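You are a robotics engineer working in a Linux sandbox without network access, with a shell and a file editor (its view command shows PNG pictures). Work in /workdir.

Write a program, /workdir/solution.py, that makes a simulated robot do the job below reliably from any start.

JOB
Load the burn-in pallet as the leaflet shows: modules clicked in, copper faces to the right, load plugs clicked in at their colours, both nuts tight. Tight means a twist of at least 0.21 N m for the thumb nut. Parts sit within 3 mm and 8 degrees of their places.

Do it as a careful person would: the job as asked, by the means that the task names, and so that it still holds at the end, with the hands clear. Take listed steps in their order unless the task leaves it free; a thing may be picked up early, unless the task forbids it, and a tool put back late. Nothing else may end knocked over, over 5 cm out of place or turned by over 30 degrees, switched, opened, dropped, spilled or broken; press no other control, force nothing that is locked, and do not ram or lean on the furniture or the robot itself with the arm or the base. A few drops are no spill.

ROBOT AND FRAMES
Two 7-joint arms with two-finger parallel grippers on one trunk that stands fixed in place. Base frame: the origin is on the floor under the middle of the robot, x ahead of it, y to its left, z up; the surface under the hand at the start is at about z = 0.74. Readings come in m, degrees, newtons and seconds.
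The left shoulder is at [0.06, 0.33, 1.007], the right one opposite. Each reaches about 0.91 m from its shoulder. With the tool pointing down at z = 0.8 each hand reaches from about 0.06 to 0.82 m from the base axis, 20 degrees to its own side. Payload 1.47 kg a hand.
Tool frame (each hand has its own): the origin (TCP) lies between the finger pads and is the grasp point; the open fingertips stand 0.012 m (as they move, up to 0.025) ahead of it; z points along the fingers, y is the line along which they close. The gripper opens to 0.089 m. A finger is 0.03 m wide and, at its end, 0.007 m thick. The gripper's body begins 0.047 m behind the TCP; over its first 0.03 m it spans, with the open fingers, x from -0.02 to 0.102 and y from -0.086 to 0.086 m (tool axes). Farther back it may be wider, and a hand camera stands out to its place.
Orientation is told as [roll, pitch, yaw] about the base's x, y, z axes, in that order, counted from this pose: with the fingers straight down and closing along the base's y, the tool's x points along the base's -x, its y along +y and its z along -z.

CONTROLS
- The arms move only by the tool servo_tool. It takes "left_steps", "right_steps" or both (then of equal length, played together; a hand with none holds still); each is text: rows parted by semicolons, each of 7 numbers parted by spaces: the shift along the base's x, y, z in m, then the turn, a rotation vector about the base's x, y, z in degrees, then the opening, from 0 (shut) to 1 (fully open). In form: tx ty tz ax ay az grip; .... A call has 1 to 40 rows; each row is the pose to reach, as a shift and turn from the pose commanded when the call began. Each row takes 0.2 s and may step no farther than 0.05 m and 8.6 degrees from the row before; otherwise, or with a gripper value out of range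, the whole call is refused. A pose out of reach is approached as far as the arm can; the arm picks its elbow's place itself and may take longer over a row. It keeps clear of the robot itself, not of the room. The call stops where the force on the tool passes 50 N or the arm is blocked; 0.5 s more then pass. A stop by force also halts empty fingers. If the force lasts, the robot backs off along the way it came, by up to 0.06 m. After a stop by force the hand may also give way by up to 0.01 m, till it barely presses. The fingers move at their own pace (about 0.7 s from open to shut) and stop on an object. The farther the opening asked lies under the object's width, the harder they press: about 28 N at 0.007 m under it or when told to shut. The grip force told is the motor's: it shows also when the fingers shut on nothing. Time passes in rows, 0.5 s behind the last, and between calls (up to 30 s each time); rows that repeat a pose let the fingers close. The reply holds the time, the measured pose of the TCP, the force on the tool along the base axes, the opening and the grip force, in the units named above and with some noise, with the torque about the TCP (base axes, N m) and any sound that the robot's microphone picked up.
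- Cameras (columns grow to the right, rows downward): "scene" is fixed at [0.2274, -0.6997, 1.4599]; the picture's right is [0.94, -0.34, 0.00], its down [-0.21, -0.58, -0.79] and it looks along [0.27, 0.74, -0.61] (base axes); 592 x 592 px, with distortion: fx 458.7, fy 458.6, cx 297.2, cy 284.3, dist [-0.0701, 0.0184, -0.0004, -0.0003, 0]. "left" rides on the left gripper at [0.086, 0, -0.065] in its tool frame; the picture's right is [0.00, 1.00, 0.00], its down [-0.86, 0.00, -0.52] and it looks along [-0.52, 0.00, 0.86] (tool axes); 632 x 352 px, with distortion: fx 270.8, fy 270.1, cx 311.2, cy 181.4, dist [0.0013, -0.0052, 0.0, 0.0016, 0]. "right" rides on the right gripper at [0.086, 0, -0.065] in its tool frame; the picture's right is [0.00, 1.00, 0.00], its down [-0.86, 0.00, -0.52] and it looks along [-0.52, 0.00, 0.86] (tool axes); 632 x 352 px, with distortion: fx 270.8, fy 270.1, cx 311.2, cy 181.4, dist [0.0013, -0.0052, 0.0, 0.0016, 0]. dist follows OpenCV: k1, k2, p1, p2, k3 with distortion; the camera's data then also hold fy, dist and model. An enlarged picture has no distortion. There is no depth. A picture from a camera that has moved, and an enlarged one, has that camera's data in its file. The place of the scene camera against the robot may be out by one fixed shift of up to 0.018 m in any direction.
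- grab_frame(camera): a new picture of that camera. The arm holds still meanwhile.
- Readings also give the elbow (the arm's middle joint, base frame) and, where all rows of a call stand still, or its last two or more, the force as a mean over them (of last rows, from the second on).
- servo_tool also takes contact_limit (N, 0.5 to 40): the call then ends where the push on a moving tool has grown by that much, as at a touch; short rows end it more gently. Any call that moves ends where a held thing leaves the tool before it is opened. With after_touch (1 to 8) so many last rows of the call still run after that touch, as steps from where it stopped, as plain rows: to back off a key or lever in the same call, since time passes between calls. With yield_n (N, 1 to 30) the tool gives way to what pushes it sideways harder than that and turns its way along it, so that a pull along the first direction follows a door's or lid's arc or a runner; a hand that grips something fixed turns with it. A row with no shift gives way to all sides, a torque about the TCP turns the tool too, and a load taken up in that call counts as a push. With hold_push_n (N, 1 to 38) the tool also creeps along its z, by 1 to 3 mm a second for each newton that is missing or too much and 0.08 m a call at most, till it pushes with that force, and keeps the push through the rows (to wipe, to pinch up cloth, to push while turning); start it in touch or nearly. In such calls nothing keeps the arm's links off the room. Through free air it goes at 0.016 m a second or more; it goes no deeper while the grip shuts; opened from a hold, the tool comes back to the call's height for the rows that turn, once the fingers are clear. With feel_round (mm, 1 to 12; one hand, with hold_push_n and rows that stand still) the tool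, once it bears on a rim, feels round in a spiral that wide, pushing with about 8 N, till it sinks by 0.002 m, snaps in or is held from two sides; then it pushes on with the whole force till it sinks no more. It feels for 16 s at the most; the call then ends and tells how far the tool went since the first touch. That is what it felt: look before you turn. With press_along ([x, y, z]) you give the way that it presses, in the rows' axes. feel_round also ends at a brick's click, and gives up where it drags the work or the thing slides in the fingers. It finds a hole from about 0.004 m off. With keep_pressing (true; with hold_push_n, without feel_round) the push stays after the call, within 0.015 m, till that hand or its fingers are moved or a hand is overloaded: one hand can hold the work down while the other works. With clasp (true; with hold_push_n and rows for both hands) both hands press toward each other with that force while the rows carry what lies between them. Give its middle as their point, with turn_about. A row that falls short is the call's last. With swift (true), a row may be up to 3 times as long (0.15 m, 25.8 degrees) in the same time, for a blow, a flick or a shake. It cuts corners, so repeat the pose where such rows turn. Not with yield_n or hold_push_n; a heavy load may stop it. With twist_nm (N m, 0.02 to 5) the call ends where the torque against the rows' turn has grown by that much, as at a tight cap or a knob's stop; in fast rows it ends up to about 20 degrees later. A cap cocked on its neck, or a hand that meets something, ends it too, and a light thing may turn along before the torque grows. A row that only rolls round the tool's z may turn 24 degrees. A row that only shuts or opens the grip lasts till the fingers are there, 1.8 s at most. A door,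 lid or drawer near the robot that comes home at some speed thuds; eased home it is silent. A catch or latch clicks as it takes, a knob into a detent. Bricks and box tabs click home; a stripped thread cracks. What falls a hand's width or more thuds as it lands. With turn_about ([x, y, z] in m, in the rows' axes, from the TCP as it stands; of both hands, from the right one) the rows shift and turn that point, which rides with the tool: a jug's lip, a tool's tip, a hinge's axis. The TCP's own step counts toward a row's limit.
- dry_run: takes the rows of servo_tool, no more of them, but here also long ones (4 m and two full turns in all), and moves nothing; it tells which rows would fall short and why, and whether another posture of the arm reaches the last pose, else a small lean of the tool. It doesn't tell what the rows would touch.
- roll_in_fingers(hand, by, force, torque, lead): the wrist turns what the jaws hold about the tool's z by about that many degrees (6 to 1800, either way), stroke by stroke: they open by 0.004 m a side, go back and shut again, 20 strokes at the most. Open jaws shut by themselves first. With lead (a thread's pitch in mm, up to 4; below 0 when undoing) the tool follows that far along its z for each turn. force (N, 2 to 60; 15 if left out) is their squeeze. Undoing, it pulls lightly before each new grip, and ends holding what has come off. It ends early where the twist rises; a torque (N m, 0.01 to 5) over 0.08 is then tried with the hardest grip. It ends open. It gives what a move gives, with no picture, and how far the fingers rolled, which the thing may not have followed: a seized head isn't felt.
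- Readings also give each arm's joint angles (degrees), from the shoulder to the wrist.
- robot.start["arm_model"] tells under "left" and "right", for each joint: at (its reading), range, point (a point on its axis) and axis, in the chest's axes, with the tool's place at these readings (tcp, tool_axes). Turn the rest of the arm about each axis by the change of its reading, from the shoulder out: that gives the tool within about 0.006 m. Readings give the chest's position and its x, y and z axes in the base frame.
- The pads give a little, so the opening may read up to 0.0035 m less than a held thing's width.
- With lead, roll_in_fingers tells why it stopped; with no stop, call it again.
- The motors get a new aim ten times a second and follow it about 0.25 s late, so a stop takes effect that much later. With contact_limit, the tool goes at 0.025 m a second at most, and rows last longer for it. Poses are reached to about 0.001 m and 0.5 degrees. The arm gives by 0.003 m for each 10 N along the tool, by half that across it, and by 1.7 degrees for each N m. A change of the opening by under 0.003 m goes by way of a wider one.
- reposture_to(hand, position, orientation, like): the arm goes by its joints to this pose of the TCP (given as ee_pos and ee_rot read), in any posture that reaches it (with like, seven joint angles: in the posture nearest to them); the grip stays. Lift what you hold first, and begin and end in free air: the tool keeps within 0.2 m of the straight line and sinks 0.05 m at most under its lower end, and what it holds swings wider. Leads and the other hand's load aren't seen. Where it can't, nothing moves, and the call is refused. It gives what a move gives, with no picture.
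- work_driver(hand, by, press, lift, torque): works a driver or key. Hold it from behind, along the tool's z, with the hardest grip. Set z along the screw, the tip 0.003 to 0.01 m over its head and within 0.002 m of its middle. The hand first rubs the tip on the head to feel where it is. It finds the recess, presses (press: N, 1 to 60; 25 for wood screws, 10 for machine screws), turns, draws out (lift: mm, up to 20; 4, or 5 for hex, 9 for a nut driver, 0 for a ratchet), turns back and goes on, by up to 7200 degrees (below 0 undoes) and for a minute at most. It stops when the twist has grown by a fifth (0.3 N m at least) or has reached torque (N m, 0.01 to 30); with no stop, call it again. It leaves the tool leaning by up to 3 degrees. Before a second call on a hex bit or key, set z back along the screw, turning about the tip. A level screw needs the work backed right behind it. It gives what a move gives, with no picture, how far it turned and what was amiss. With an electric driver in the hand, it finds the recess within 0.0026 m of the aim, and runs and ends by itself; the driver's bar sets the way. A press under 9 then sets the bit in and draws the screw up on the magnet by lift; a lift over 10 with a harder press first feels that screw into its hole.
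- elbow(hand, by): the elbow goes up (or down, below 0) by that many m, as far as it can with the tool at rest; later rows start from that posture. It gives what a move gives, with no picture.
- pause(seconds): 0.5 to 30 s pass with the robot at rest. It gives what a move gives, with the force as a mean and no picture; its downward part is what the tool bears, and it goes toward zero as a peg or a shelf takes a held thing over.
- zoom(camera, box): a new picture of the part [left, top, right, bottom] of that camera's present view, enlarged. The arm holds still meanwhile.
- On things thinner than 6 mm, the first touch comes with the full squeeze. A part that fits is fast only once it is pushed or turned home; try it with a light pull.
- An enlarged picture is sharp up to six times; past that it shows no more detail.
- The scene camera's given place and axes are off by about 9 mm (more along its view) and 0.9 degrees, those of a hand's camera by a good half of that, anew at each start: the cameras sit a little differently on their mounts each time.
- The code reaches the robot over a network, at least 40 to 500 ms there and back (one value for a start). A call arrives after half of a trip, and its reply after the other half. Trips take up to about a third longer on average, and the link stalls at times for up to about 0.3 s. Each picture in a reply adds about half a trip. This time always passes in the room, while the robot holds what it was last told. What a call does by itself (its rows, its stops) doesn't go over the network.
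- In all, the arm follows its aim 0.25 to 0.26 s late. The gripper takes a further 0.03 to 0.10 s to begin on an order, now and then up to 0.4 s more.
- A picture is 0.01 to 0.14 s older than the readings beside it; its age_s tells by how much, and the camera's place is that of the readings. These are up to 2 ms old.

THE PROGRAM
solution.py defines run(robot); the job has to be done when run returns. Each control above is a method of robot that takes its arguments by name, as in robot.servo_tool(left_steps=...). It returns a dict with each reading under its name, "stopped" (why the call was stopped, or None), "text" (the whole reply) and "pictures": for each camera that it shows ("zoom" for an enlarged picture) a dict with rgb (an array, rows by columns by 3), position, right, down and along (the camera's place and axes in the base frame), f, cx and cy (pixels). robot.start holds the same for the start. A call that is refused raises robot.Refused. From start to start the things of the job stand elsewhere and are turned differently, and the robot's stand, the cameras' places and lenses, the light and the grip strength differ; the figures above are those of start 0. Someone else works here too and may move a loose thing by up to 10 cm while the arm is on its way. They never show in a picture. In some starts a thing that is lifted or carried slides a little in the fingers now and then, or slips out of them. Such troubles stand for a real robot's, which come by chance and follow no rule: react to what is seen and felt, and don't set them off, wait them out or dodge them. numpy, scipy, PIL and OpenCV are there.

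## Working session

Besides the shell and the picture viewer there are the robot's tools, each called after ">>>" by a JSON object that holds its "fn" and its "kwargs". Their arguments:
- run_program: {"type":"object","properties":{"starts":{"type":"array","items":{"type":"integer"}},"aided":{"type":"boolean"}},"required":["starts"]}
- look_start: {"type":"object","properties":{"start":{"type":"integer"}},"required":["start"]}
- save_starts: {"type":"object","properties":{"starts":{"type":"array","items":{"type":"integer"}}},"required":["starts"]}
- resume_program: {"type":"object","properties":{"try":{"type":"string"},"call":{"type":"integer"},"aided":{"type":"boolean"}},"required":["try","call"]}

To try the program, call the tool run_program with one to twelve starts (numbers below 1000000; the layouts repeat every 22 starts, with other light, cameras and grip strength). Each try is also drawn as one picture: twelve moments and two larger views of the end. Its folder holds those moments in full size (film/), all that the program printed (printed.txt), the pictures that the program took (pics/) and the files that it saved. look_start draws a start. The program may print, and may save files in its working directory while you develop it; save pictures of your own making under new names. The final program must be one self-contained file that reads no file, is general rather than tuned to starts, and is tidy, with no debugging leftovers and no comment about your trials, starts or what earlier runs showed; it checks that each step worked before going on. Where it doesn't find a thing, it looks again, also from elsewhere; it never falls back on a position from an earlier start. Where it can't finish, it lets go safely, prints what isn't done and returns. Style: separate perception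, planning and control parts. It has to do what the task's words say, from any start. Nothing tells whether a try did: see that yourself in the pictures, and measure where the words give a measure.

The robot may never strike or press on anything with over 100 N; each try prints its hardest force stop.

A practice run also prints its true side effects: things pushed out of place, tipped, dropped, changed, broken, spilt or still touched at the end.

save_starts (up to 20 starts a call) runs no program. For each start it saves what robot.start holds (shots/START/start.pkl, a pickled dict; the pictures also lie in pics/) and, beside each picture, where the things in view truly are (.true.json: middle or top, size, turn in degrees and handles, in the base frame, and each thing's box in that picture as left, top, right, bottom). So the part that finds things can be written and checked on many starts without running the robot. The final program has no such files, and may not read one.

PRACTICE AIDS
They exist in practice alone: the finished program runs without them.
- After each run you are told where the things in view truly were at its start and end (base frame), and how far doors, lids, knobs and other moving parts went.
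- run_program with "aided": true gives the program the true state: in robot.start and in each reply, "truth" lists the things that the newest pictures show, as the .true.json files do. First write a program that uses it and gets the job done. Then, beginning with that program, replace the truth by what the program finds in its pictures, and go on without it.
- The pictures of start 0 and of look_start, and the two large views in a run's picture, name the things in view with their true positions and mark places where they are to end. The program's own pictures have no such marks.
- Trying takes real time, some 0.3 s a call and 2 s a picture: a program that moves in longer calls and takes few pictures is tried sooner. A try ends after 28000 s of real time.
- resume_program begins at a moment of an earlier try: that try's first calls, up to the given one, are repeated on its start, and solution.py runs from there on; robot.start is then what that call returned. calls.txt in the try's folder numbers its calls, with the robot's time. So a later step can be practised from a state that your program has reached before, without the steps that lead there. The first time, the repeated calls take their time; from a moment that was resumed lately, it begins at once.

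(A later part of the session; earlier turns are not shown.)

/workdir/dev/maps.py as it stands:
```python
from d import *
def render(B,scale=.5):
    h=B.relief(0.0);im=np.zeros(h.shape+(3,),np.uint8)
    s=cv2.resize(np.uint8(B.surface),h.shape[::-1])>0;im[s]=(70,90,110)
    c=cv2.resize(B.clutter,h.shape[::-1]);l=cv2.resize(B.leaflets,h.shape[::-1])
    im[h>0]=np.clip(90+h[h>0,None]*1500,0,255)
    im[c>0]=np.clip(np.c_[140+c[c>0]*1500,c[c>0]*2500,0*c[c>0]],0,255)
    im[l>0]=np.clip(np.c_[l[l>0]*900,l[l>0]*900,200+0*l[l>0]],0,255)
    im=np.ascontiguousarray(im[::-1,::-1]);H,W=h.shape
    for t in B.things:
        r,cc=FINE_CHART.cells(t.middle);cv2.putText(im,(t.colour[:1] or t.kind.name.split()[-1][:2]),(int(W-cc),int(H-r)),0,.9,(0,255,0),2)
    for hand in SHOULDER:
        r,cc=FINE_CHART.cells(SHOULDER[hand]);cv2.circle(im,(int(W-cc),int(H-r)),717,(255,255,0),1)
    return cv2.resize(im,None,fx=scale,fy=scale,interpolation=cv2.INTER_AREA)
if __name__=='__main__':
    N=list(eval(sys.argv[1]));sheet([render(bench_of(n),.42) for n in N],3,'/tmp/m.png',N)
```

View /tmp/m.png

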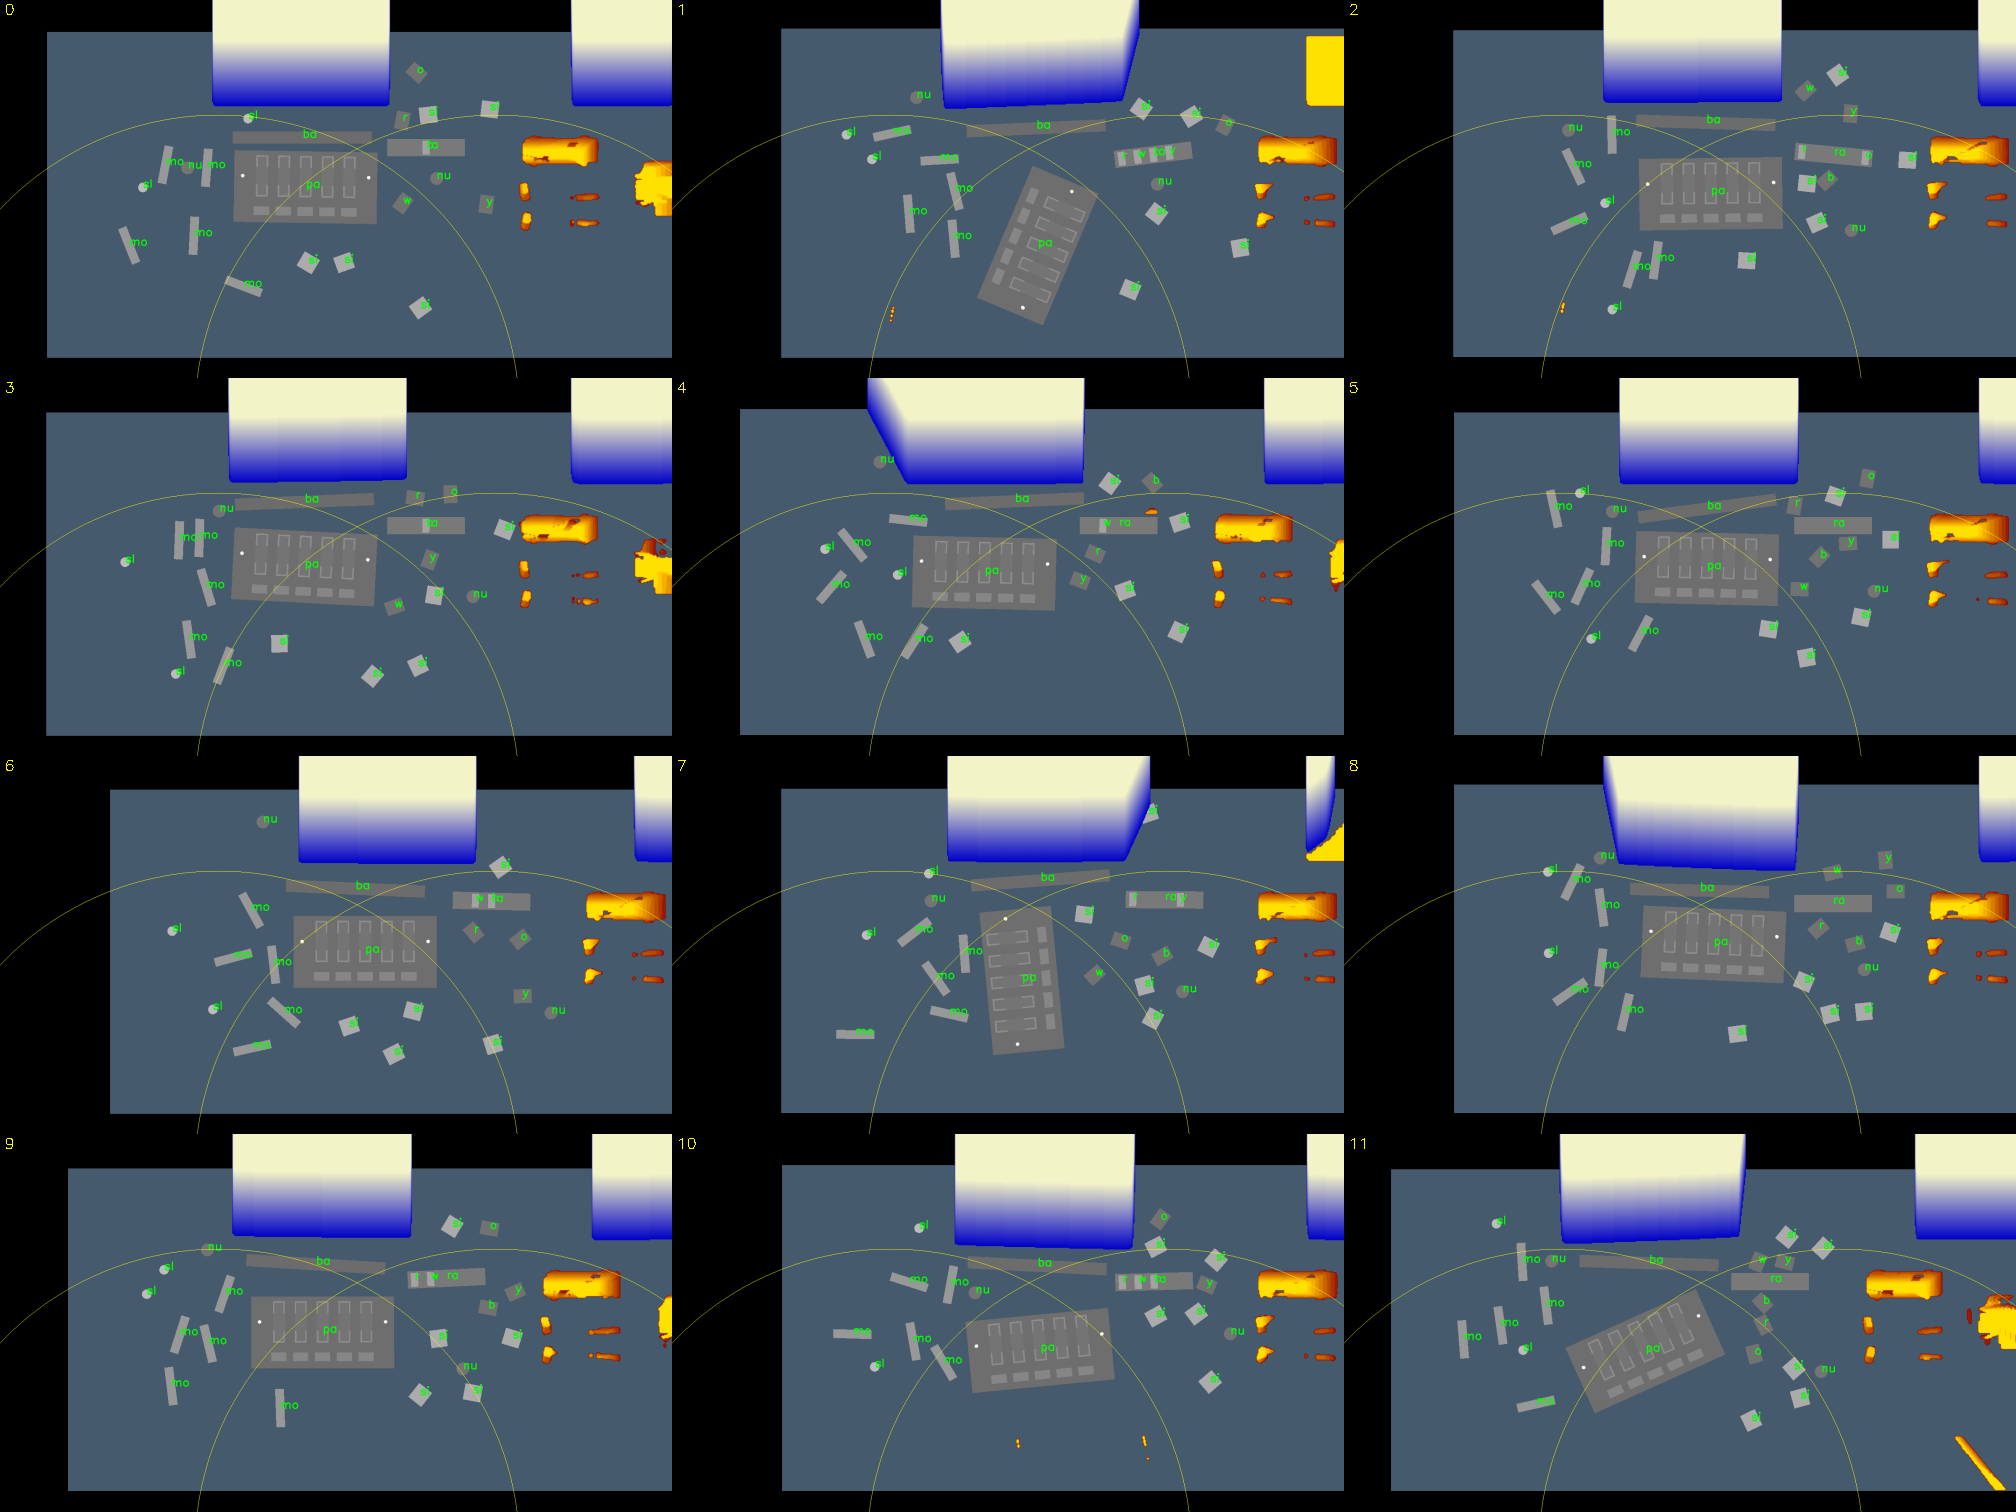

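```bash
cd /workdir/dev && python3 maps.py "range(12,20)"
```

```text
(no output)
```

View /tmp/m.png

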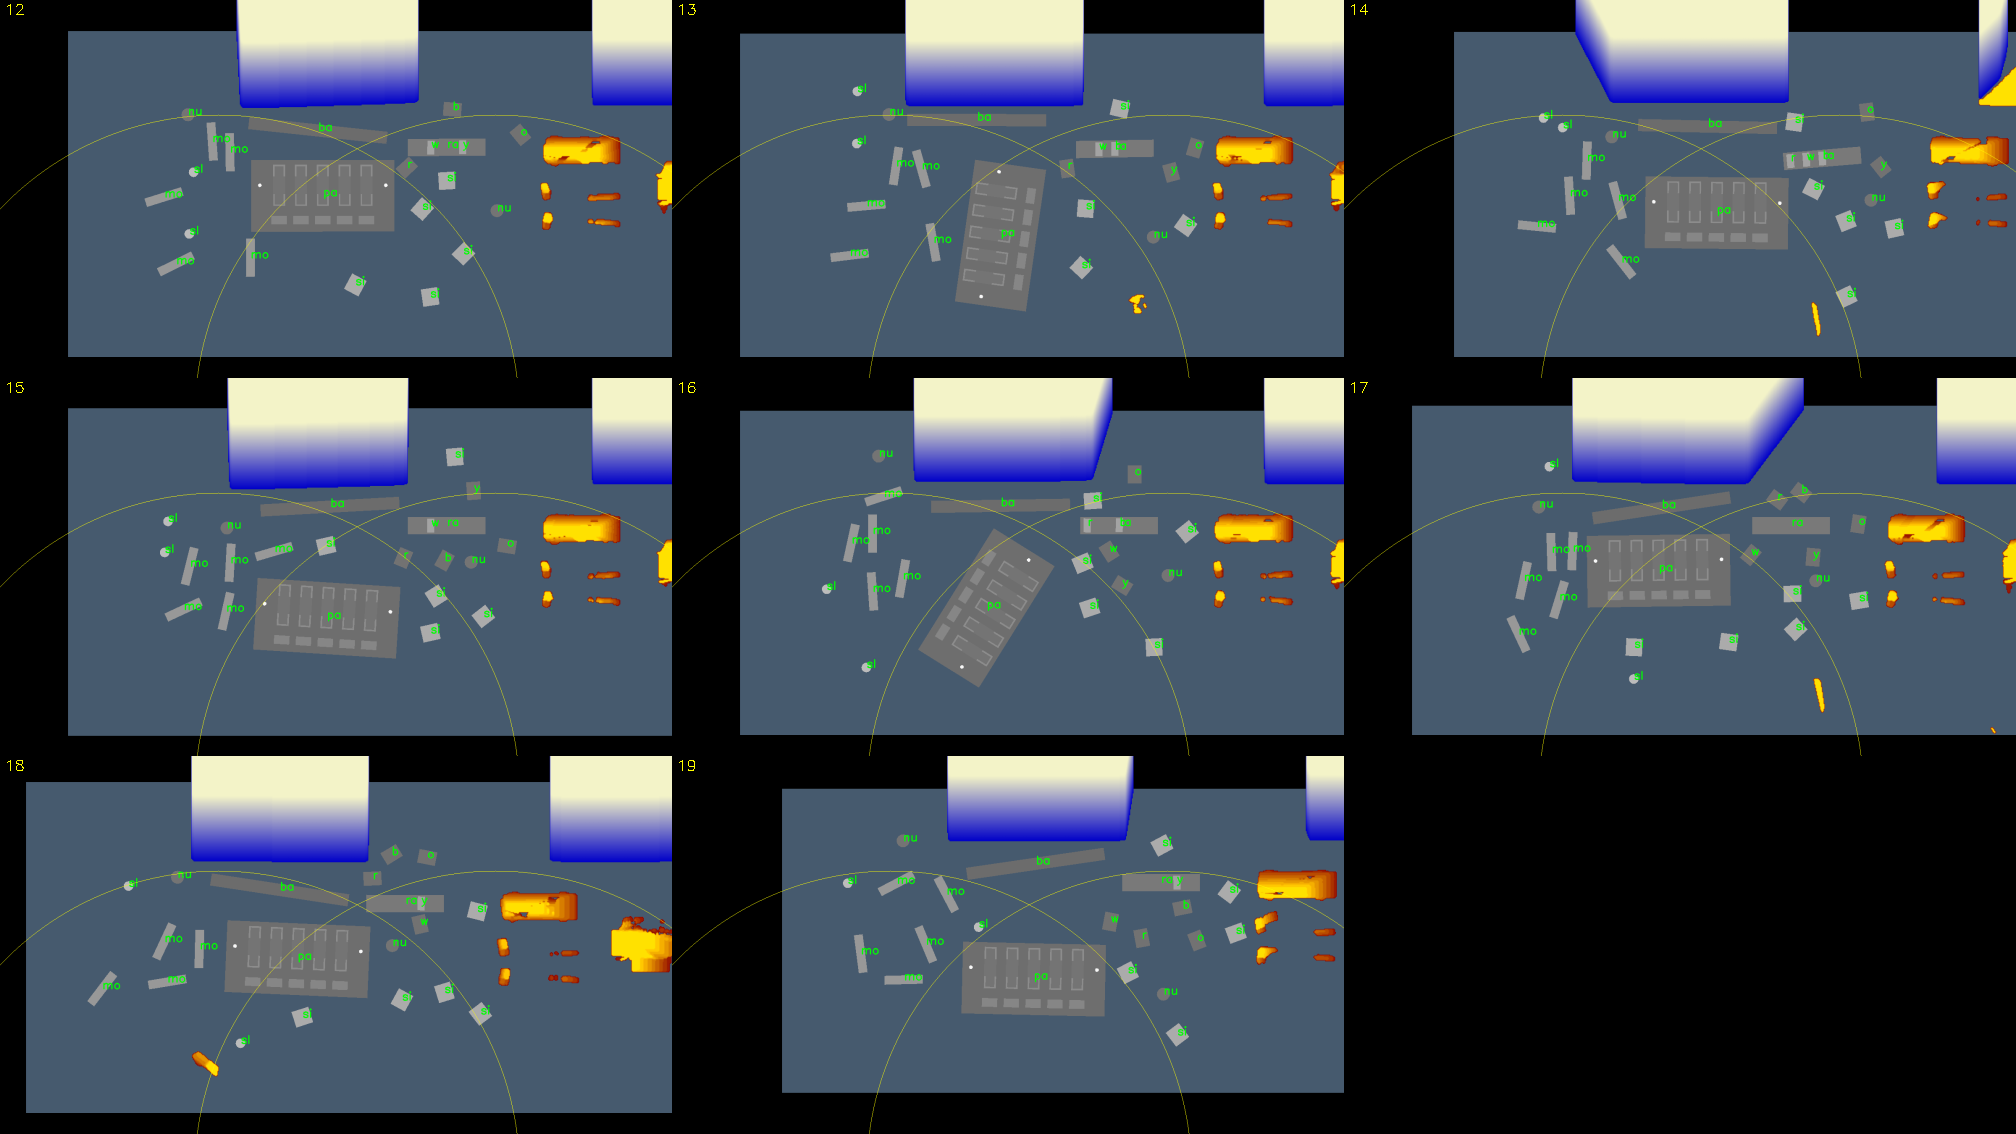

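```bash
cd /workdir/runs && for r in 007_start22 008_start22; do echo == $r; cut -c1-230 $r/log.txt | grep -v '^jump\|^move \|^grip' | head -70; done
```

```text
== 007_start22
1797882131.1249175
rel            l 13.1 [-235.4   43.5  178.6] [0.0, 0.0, 175.0] F [-0.1, 0.1, -0.9] T [-0.04, -0.01, 0.01] w 0.0202 27.9 
go             l 18.0 [-0.  25.2 82.7] [-0.2, 0.1, 179.3] F [-0.6, -0.8, -1.0] T [-0.03, 0.0, 0.0] w 0.0202 27.5 
  fix          l 18.9 [-0.6 24.3 81.1] [0.5, -0.2, 179.3] F [-1.3, 0.5, -0.6] T [-0.01, 0.0, -0.02] w 0.0202 28.0 
try 0 0 0      l 20.6 [-0.2 23.9 66.4] [0.5, 0.0, 179.2] F [0.7, -0.3, -0.7] T [0.02, -0.12, -0.02] w 0.0202 27.8 ['stopped in row 5 (left hand): the force on the tool changed by as much as was asked; the commanded pose now li']
rel            l 21.7 [-1.4 23.4 87.4] [0.5, -0.2, 179.3] F [0.0, -0.2, -1.3] T [0.0, 0.02, 0.01] w 0.0202 28.2 
go             l 22.7 [ 1.9 25.8 81.8] [-0.2, 0.1, 179.3] F [0.0, -0.7, -0.7] T [-0.04, -0.02, 0.0] w 0.0202 28.1 
  fix          l 23.6 [ 1.9 25.6 81.7] [-0.2, 0.1, 179.3] F [0.3, -0.4, -1.2] T [0.02, 0.01, 0.0] w 0.0202 27.6 
try 1.5 0 0    l 25.0 [ 0.5 24.  73.4] [-0.3, -0.1, 179.2] F [-1.6, 0.4, -1.2] T [0.0, 0.07, -0.03] w 0.0202 28.2 ['stopped in row 3 (left hand): the force on the tool changed by as much as was asked; the commanded pose now li']
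rel            l 26.0 [ 0.5 25.2 95. ] [-0.2, 0.1, 179.3] F [0.2, 0.4, -0.6] T [0.0, -0.02, -0.01] w 0.0202 28.2 
go             l 27.1 [-1.1 25.8 82. ] [0.1, -0.3, 179.3] F [0.0, 0.2, -0.3] T [0.0, -0.03, 0.01] w 0.0202 28.4 
  fix          l 28.0 [-1.5 24.5 81.5] [0.3, 0.3, 179.3] F [0.3, -0.2, -0.4] T [-0.01, 0.0, -0.02] w 0.0202 28.3 
try -1.5 0 0   l 29.4 [-1.  24.5 74.4] [0.3, 0.3, 179.3] F [-0.5, -0.5, -0.8] T [0.0, 0.02, 0.01] w 0.0202 27.8 ['stopped in row 3 (left hand): the force on the tool changed by as much as was asked; the commanded pose now li']
rel            l 30.5 [-1.5 25.  94.1] [0.3, 0.4, 179.3] F [0.1, -0.2, -0.4] T [-0.02, 0.05, -0.01] w 0.0202 27.9 
go             l 31.6 [ 3.3 25.1 82.7] [-0.2, 0.2, 179.3] F [0.4, 0.4, -1.5] T [0.02, 0.02, 0.0] w 0.0202 27.5 
  fix          l 32.5 [ 2.2 24.7 82.1] [0.1, -0.3, 179.3] F [-0.6, 0.4, -1.5] T [-0.01, -0.03, 0.01] w 0.0202 27.8 
try 2.5 0 0    l 33.9 [ 0.7 24.9 74.2] [0.0, -0.4, 179.3] F [1.1, 1.5, -0.7] T [0.05, -0.03, -0.05] w 0.0202 27.9 ['stopped in row 4 (left hand): the force on the tool changed by as much as was asked; the commanded pose now li']
rel            l 35.0 [ 2. 25. 94.] [0.1, -0.3, 179.3] F [-0.7, -0.3, -1.8] T [-0.01, 0.03, 0.02] w 0.0202 28.3 
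go             l 36.1 [ 1.  25.9 82. ] [0.1, -0.3, 179.3] F [0.0, -0.6, -1.2] T [-0.03, -0.02, 0.03] w 0.0202 28.4 
  fix          l 36.9 [-1.1 27.1 82. ] [-0.2, 0.2, 179.3] F [0.3, 0.5, -0.4] T [0.03, -0.03, 0.01] w 0.0202 27.7 
try 0 1.5 0    l 38.3 [-0.4 27.6 77. ] [-0.2, 0.2, 179.3] F [-0.4, 0.9, 1.3] T [-0.05, -0.05, 0.02] w 0.0202 28.4 ['stopped in row 4 (left hand): the force on the tool changed by as much as was asked; the commanded pose now li']
rel            l 39.4 [-0.5 27.  95.5] [-0.2, 0.1, 179.3] F [-0.1, 0.1, -0.6] T [0.0, -0.04, -0.02] w 0.0202 27.9 
go             l 40.5 [ 0.3 22.7 82.8] [-0.2, 0.1, 179.3] F [-0.5, 0.8, -0.8] T [0.0, -0.01, 0.01] w 0.0202 28.2 
  fix          l 41.4 [ 0.3 22.6 82.4] [-0.2, 0.1, 179.3] F [0.5, 0.3, -1.7] T [0.02, -0.02, 0.06] w 0.0202 27.7 
try 0 -2.5 0   l 43.2 [-0.2 23.4 65.5] [0.3, 0.7, 179.3] F [3.8, -1.2, -3.8] T [-0.04, -0.14, 0.01] w 0.0202 27.7 ['stopped in row 6 (left hand): the force on the tool changed by as much as was asked; the commanded pose now li']
rel            l 44.3 [ 0.9 21.  86.9] [0.0, -0.2, 179.3] F [0.4, -0.8, -0.5] T [0.01, -0.01, 0.01] w 0.0202 27.6 
go             l 45.4 [-1.1 25.5 81.9] [0.3, 0.1, -177.6] F [-0.8, 0.2, -0.9] T [-0.01, -0.04, 0.0] w 0.0202 28.0 
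  fix          l 46.3 [ 0.2 25.  81.8] [-0.1, -0.1, -177.6] F [0.9, -0.2, -0.8] T [0.01, 0.05, -0.01] w 0.0202 27.7 
try 0 0 3      l 47.6 [ 0.4 26.  77.2] [-0.1, -0.2, -177.6] F [-0.6, 0.8, 1.3] T [0.01, 0.1, -0.01] w 0.0202 28.3 ['stopped in row 3 (left hand): the force on the tool changed by as much as was asked; the commanded pose now li']
rel            l 48.7 [-0.  24.8 96.4] [-0.1, -0.1, -177.6] F [0.4, 0.0, -1.0] T [0.01, 0.02, 0.02] w 0.0202 27.8 
go             l 49.8 [-0.5 24.4 81. ] [0.0, 0.2, 179.2] F [0.2, 0.1, -2.3] T [0.0, -0.03, -0.01] w 0.0202 28.0 
  fix          l 50.7 [ 0.4 25.7 83.1] [0.0, 0.3, 179.3] F [-0.6, -0.1, -1.5] T [0.01, -0.01, -0.03] w 0.0202 28.1 
final          l 52.0 [ 0.4 24.3 73.7] [-0.1, 0.0, 179.2] F [-0.4, 0.4, -0.6] T [0.02, -0.02, 0.0] w 0.0202 28.3 ['stopped in row 3 (left hand): the force on the tool changed by as much as was asked; the commanded pose now li']
push           l 53.3 [ 1.  25.2 75. ] [-0.1, 0.0, 179.2] F [-5.05, 1.79, 2.48] T [0.06, 0.05, -0.01] w 0.0202 27.4 
push           l 54.6 [ 0.9 25.1 74.8] [-0.1, 0.1, 179.1] F [-6.17, 1.65, 4.82] T [0.07, 0.01, -0.03] w 0.0202 28.5 
push           l 56.0 [ 0.9 25.  74.7] [-0.1, 0.1, 179.1] F [-6.65, 1.78, 6.65] T [0.04, 0.08, -0.11] w 0.0202 27.5 
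push           l 57.2 [ 0.8 25.  74.6] [-0.1, 0.1, 179.1] F [-6.59, 1.51, 6.5] T [0.08, 0.08, -0.07] w 0.0202 27.6 
push           l 58.5 [ 0.8 24.9 74.5] [-0.1, 0.1, 179.0] F [-7.55, 2.23, 8.1] T [0.08, 0.11, -0.05] w 0.0202 28.5 
push           l 59.9 [ 0.8 25.  74.4] [-0.1, 0.1, 179.0] F [-9.64, 3.31, 11.46] T [0.09, 0.15, -0.11] w 0.0202 28.7 
push           l 61.1 [ 0.7 24.7 73.9] [-0.1, 0.4, 179.1] F [-13.1, 3.02, 13.7] T [0.13, -0.02, -0.07] w 0.0202 28.1 
push           l 62.4 [ 0.6 24.2 66.2] [0.0, -0.3, 179.1] F [-5.9, 0.76, 4.07] T [0.02, 0.25, -0.05] w 0.0202 27.9 
push           l 63.7 [ 0.6 24.1 65.9] [0.0, -0.1, 179.1] F [-8.29, 1.46, 6.82] T [0.03, 0.17, -0.06] w 0.0202 27.5 
push           l 65.0 [ 0.6 24.  65.8] [-0.1, -0.1, 179.1] F [-9.03, 2.13, 8.72] T [0.06, 0.18, -0.04] w 0.0202 27.5 
push           l 66.3 [ 0.7 24.  65.3] [-0.1, -0.1, 179.1] F [-9.7, 2.44, 9.93] T [0.07, 0.22, -0.04] w 0.0202 27.6 
push           l 67.5 [ 0.7 24.  64.9] [-0.1, 0.0, 179.1] F [-11.15, 2.75, 12.3] T [0.12, 0.21, -0.06] w 0.0202 28.2 
ease           l 69.5 [ 0.7 24.  64.9] [-0.1, -0.1, 179.1] F [-5.2, 0.8, 0.1] T [-0.03, 0.02, -0.06] w 0.0202 28.0 
rel            l 72.9 [  0.8  26.2 175.7] [-0.1, 0.0, 179.1] F [-0.1, 0.0, 0.2] T [0.01, -0.01, -0.01] w 0.0402 0.0 
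rel            l 80.5 [-390.5   -4.5  207.6] [0.0, 0.1, -159.9] F [0.6, -0.1, 0.5] T [0.01, -0.01, -0.04] w 0.0222 28.6 
go             l 84.1 [-150.5   23.   176.7] [0.0, 0.0, 179.1] F [-0.3, -0.2, -0.5] T [-0.01, -0.01, -0.01] w 0.0222 27.3 
  fix          l 84.9 [-147.9   25.3  178.8] [-0.1, 0.0, 179.0] F [0.1, -0.3, -1.4] T [-0.01, -0.02, -0.02] w 0.0222 27.9 
sleeve 1 0     l 86.4 [-148.1   25.2  173.1] [0.0, 0.0, 179.1] F [0.2, 0.2, -0.2] T [0.0, -0.03, -0.01] w 0.0222 27.7 ['stopped in row 4 (left hand): the force on the tool changed by as much as was asked; the commanded pose now li
rel            l 87.5 [-147.8   24.4  187.2] [0.0, 0.0, 179.1] F [0.5, 0.2, -0.6] T [-0.02, 0.02, 0.01] w 0.0222 27.6 
go             l 88.6 [-147.6   24.9  178.1] [0.0, 0.0, 178.6] F [0.4, -0.6, -0.1] T [0.02, 0.03, -0.04] w 0.0222 28.1 
  fix          l 89.5 [-149.3   25.2  178.1] [0.0, 0.0, 179.1] F [0.2, 0.2, -0.7] T [-0.01, 0.03, -0.02] w 0.0222 28.0 
sleeve 2 0     l 90.9 [-148.3   26.5  173.3] [0.0, 0.0, 179.1] F [0.2, 0.1, 0.0] T [0.03, 0.0, -0.03] w 0.0222 27.3 ['stopped in row 4 (left hand): the force on the tool changed by as much as was asked; the commanded pose now li']
rel            l 92.0 [-148.1   24.4  186.6] [0.0, 0.0, 179.1] F [0.3, -0.3, 0.0] T [0.0, -0.01, -0.01] w 0.0222 28.4 
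go             l 93.1 [-147.1   25.1  177.7] [0.0, 0.0, 179.1] F [0.4, 0.0, -0.9] T [-0.01, -0.01, 0.0] w 0.0222 27.5 
  fix          l 94.0 [-147.2   25.1  177.7] [0.0, 0.0, 179.1] F [-0.8, 0.3, -0.1] T [0.02, -0.01, 0.02] w 0.0222 27.7 
sleeve 3 0     l 95.3 [-147.1   25.5  173.2] [0.0, 0.0, 179.1] F [0.5, -0.4, 1.1] T [0.04, 0.02, 0.0] w 0.0222 28.2 ['stopped in row 3 (left hand): the force on the tool changed by as much as was asked; the commanded pose now li']
rel            l 96.3 [-147.4   24.8  187.1] [0.0, 0.0, 179.1] F [0.6, -0.4, 0.2] T [0.0, 0.03, -0.01] w 0.0222 27.8 
go             l 97.4 [-150.8   27.5  177.7] [0.0, 0.0, 179.1] F [-0.5, -0.1, -0.8] T [-0.01, -0.03, 0.0] w 0.0222 28.4 
  fix          l 98.3 [-149.2   27.1  177.9] [-0.1, 0.0, 178.6] F [0.4, 1.1, -1.2] T [-0.04, 0.01, -0.03] w 0.0222 28.0 
sleeve 0 2     l 100.0 [-149.1   27.4  162.2] [-0.1, 0.0, 178.6] F [-0.4, 0.4, -0.6] T [0.01, 0.0, -0.01] w 0.0222 28.1 
rel            l 101.1 [-148.3   27.6  176.5] [0.0, 0.0, 178.6] F [0.3, 0.2, -0.3] T [0.0, 0.02, -0.01] w 0.0222 27.4 
go             l 102.1 [-149.6   24.1  178.1] [0.0, 0.0, 179.1] F [-0.2, 0.0, 0.2] T [0.03, -0.04, 0.0] w 0.0222 27.8 
  fix          l 103.0 [-150.3   22.5  178. ] [0.0, 0.0, 179.1] F [0.2, -0.8, 0.0] T [-0.02, -0.03, 0.03] w 0.0222 27.6 
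sleeve 0 -2    l 104.5 [-151.2   22.9  173.2] [0.0, 0.0, 179.1] F [0.1, 0.5, 0.6] T [-0.01, 0.01, 0.06] w 0.0222 28.1 ['stopped in row 4 (left hand): the force on the tool changed by as much as was asked; the commanded pose now li
rel            l 105.5 [-151.9   23.4  187.2] [0.0, 0.0, 179.1] F [0.1, -0.3, 0.6] T [0.01, 0.01, 0.02] w 0.0222 28.0 
go             l 106.6 [-149.5   24.3  178.3] [0.0, 0.0, 179.1] F [0.3, -1.1, 1.0] T [-0.04, -0.01, -0.03] w 0.0222 27.7 
  fix          l 107.5 [-150.2   25.2  177.2] [0.0, 0.0, 179.1] F [0.2, 1.7, -0.4] T [0.01, 0.0, 0.03] w 0.0222 28.3 
== 008_start22
1797882617.856205
rel            l 13.0 [-235.2   44.9  179.7] [0.0, 0.1, 174.9] F [-0.8, -0.3, -0.6] T [0.0, 0.0, -0.03] w 0.0203 28.1 
feel           l 22.9 [-0.1 26.2 61. ] [0.2, -0.1, 178.8] F [-1.36, 0.44, 6.53] T [-0.02, -0.26, 0.09] w 0.0203 27.5 ['the left tool went since the first touch: [-0.0001, 0.0025, -0.0159]', 'heard: snap', 'stopped in row 3 (left h
    ['the left tool went since the first touch: [-0.0001, 0.0025, -0.0159]', 'heard: snap', 'stopped in row 3 (left hand): it sank and bears again, or is held from two sides; the commanded pose is now the measured one'] ['stopped'
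push 30        l 25.6 [ 0.1 28.5 56.6] [0.2, 0.3, 178.8] F [-11.26, 4.61, 23.49] T [0.16, 0.3, -0.02] w 0.0203 27.5 
push 38        l 28.3 [ 0.4 31.8 43.2] [0.1, 0.8, 178.9] F [-9.7, 4.8, 31.14] T [0.3, 0.4, 0.04] w 0.0203 28.2 
ease           l 31.8 [-0.3 25.8 38.2] [0.1, -0.2, 178.9] F [-0.1, -0.2, -0.1] T [-0.03, 0.01, 0.0] w 0.0399 0.1 
rel            l 33.2 [ -0.   24.8 148.3] [0.1, -0.1, 178.9] F [-0.5, -0.3, -0.2] T [-0.01, -0.02, -0.02] w 0.0399 0.0 
rel            l 41.5 [-333.3   48.2  177. ] [0.0, 0.0, 169.1] F [-0.1, -0.4, -1.5] T [0.02, 0.02, 0.01] w 0.0199 28.1 
yield          l 48.3 [-51.5  25.   67.7] [0.0, -1.7, 179.3] F [3.0, -0.5, 8.9] T [0.01, 0.05, -0.01] w 0.0199 27.1 
yield          l 50.0 [-51.7  23.8  67.4] [0.0, -1.7, 179.4] F [6.4, -0.2, 12.6] T [-0.02, -0.05, -0.02] w 0.0199 28.0 
push 25        l 52.6 [-51.6  24.   67.4] [-0.1, -1.7, 179.4] F [-0.09, 0.82, 23.2] T [0.02, 0.1, 0.0] w 0.0199 28.0 
push 38        l 55.3 [-52.   25.   44.1] [0.0, -1.2, 179.5] F [-1.0, 1.14, 28.18] T [0.05, -0.04, 0.03] w 0.0199 28.2 
ease           l 58.5 [-53.7  14.5  41.3] [-0.2, -2.9, 179.5] F [0.5, -0.2, 1.3] T [0.01, -0.05, 0.0] w 0.0397 0.1 
rel            l 60.0 [-55.6  15.6 150. ] [-0.2, -2.8, 179.5] F [-0.2, -0.1, -0.6] T [0.0, 0.01, -0.01] w 0.0397 0.0 
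rel            l 67.6 [-385.7   -6.2  205.8] [-0.1, 0.0, -159.9] F [0.5, -0.1, -0.3] T [0.0, -0.05, -0.02] w 0.0218 27.8 
feel           l 80.9 [-150.2   25.3   98.5] [0.0, -0.2, 178.9] F [0.07, -0.09, -0.17] T [-0.01, 0.01, 0.0] w 0.0218 28.1 ['the left tool went since the first touch: [-0.0006, 0.0, -0.0556]']
    ['the left tool went since the first touch: [-0.0006, 0.0, -0.0556]'] ['stopped', 'text', 'time_s', "left joints allow a turn about the tool's z of", 'the left tool went since the first touch', 'truth', 'pictures']
sleeve down    l 82.9 [-150.5   25.1   80.6] [0.0, -0.2, 178.9] F [-0.6, 0.1, 0.9] T [-0.02, -0.04, 0.03] w 0.0218 28.0 ['stopped in row 6 (left hand): the force on the tool changed by as much as was asked; the commanded pose now 
rel            l 85.9 [-150.2   26.7  202. ] [0.0, -0.1, 178.9] F [-0.2, 0.0, -1.2] T [0.02, 0.03, 0.01] w 0.05 0.1 
rel            l 93.4 [   8.2 -180.5  196.8] [0.0, 0.0, 149.9] F [0.2, -0.2, -0.6] T [-0.01, 0.02, -0.01] w 0.0407 27.7 
sink 1.5 0 0   l 101.2 [ 0.5 24.3 89.9] [0.0, -0.3, 89.0] F [0.8, 1.7, 0.4] T [0.14, 0.06, -0.07] w 0.0407 27.6 ['stopped in row 9 (left hand): the force on the tool changed by as much as was asked; the commanded pose now li']
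rel            l 102.3 [  1.2  23.5 109.2] [0.0, -0.4, 89.0] F [0.7, 2.9, -0.9] T [0.19, -0.07, -0.1] w 0.0407 27.7 
sink 3 0 0     l 104.6 [  5.2  25.4 124.3] [0.1, 0.4, 89.2] F [-0.1, 0.4, -0.2] T [0.04, 0.02, 0.02] w 0.0407 27.9 ['stopped in row 3 (left hand): the force on the tool changed by as much as was asked; the commanded pose now li']
rel            l 105.7 [  4.3  25.3 143.8] [0.0, 0.4, 89.2] F [0.2, -1.0, 0.0] T [-0.01, -0.03, 0.06] w 0.0407 28.2 
sink -1.5 0 0  l 109.5 [-1.3 25.4 90. ] [0.0, 0.5, 89.5] F [1.8, -1.2, 0.5] T [-0.16, -0.01, -0.02] w 0.0407 28.0 ['stopped in row 10 (left hand): the force on the tool changed by as much as was asked; the commanded pose now l']
rel            l 110.6 [ -2.   24.4 110.1] [-0.2, 0.2, 89.3] F [1.8, -2.7, -1.8] T [-0.23, -0.03, -0.04] w 0.0407 27.6 
sink -3 0 0    l 114.3 [-1.7 25.6 90.2] [0.1, 0.3, 89.1] F [0.9, -2.6, -1.6] T [-0.13, -0.02, 0.0] w 0.0407 27.9 ['stopped in row 10 (left hand): the force on the tool changed by as much as was asked; the commanded pose now l']
rel            l 115.5 [ -1.9  24.4 110.3] [0.3, 0.2, 89.5] F [0.7, -2.3, -1.0] T [-0.18, 0.0, -0.05] w 0.0407 27.5 
sink 0 0 4     l 117.8 [ -1.1  26.6 123. ] [-0.1, -0.2, 93.2] F [-0.3, -0.8, 0.6] T [-0.01, -0.02, -0.04] w 0.041 27.7 ['stopped in row 3 (left hand): the force on the tool changed by as much as was asked; the commanded pose now l
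rel            l 118.9 [ -1.6  26.2 143.1] [-0.1, -0.2, 93.2] F [-0.3, 0.4, -1.3] T [0.01, 0.02, 0.03] w 0.041 27.2 
sink 0 0 0     l 122.6 [ 0.2 25.5 90.6] [-0.2, -0.3, 89.6] F [-0.1, 1.0, 0.5] T [0.0, -0.02, 0.01] w 0.041 27.5 ['stopped in row 9 (left hand): the force on the tool changed by as much as was asked; the commanded pose now li']
rel            l 123.7 [  0.2  25.5 109.5] [-0.1, -0.3, 89.6] F [0.3, 0.1, -0.9] T [0.0, 0.04, 0.02] w 0.041 27.9 
sink final     l 125.5 [ 0.1 24.9 90.3] [-0.2, -0.3, 89.6] F [-0.4, 0.3, -0.3] T [0.04, -0.01, 0.06] w 0.041 27.4 ['stopped in row 6 (left hand): the force on the tool changed by as much as was asked; the commanded pose now li']
feel           l 142.8 [-1.  26.4 89.6] [-0.1, 0.3, 88.2] F [-0.03, 0.59, 7.11] T [-0.09, 0.14, 0.09] w 0.0409 27.6 ['the left tool went since the first touch: [0.0013, 0.0012, -0.0005]']
    ['the left tool went since the first touch: [0.0013, 0.0012, -0.0005]'] ['stopped', 'text', 'time_s', "left joints allow a turn about the tool's z of", 'the left tool went since the first touch', 'truth', 'pictures']
rel            l 146.1 [ -3.4  23.8 203.6] [0.1, -0.2, 88.1] F [0.0, 0.8, 0.0] T [0.01, 0.04, 0.01] w 0.0603 0.1 
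top end [ 0.9917 -0.1288  0.    ]
tool z [-0.0605 -0.4656 -0.8829] tool x [ 0.1137  0.8756 -0.4695]
grasp (array([-0.0134, -0.0236,  0.0166]), array([[-0.8862,  0.0009,  0.4633],
       [ 0.4633, -0.0015,  0.8862],
       [ 0.0015,  1.    ,  0.0009]]))
rel            r 159.8 [418.5 -25.8 150.1] [0.1, -27.6, -97.5] F [-0.3, 1.2, -0.7] T [0.06, -0.02, 0.0] w 0.0319 27.9 
feel           r 180.1 [-83.8 -76.4 101.6] [92.6, 0.2, -116.2] F [-0.19, -0.32, 9.89] T [1.13, 3.33, 1.25] w 0.0319 27.7 ['right hand out of reach, approached as far as the arm can: row 3 (row 3: the arm is stretched; short by 0.0
    ['right hand out of reach, approached as far as the arm can: row 3 (row 3: the arm is stretched; short by 0.0 m and 0.0 degrees)', 'the right tool went since the first touch: [0.002, 0.0129, 0.0279]'] ['stopped', 'text', 'time
push 25        r 183.1 [-85.2 -74.9  98.3] [91.6, 0.5, -116.3] F [-2.3, -6.28, 23.52] T [1.49, 4.21, 1.39] w 0.0319 27.1 
rel            r 186.2 [-71.  -78.8 191.4] [98.2, 0.3, -118.0] F [-0.6, 0.4, -0.1] T [0.0, -0.05, -0.02] w 0.0423 0.1 
1797882848.3821566
```

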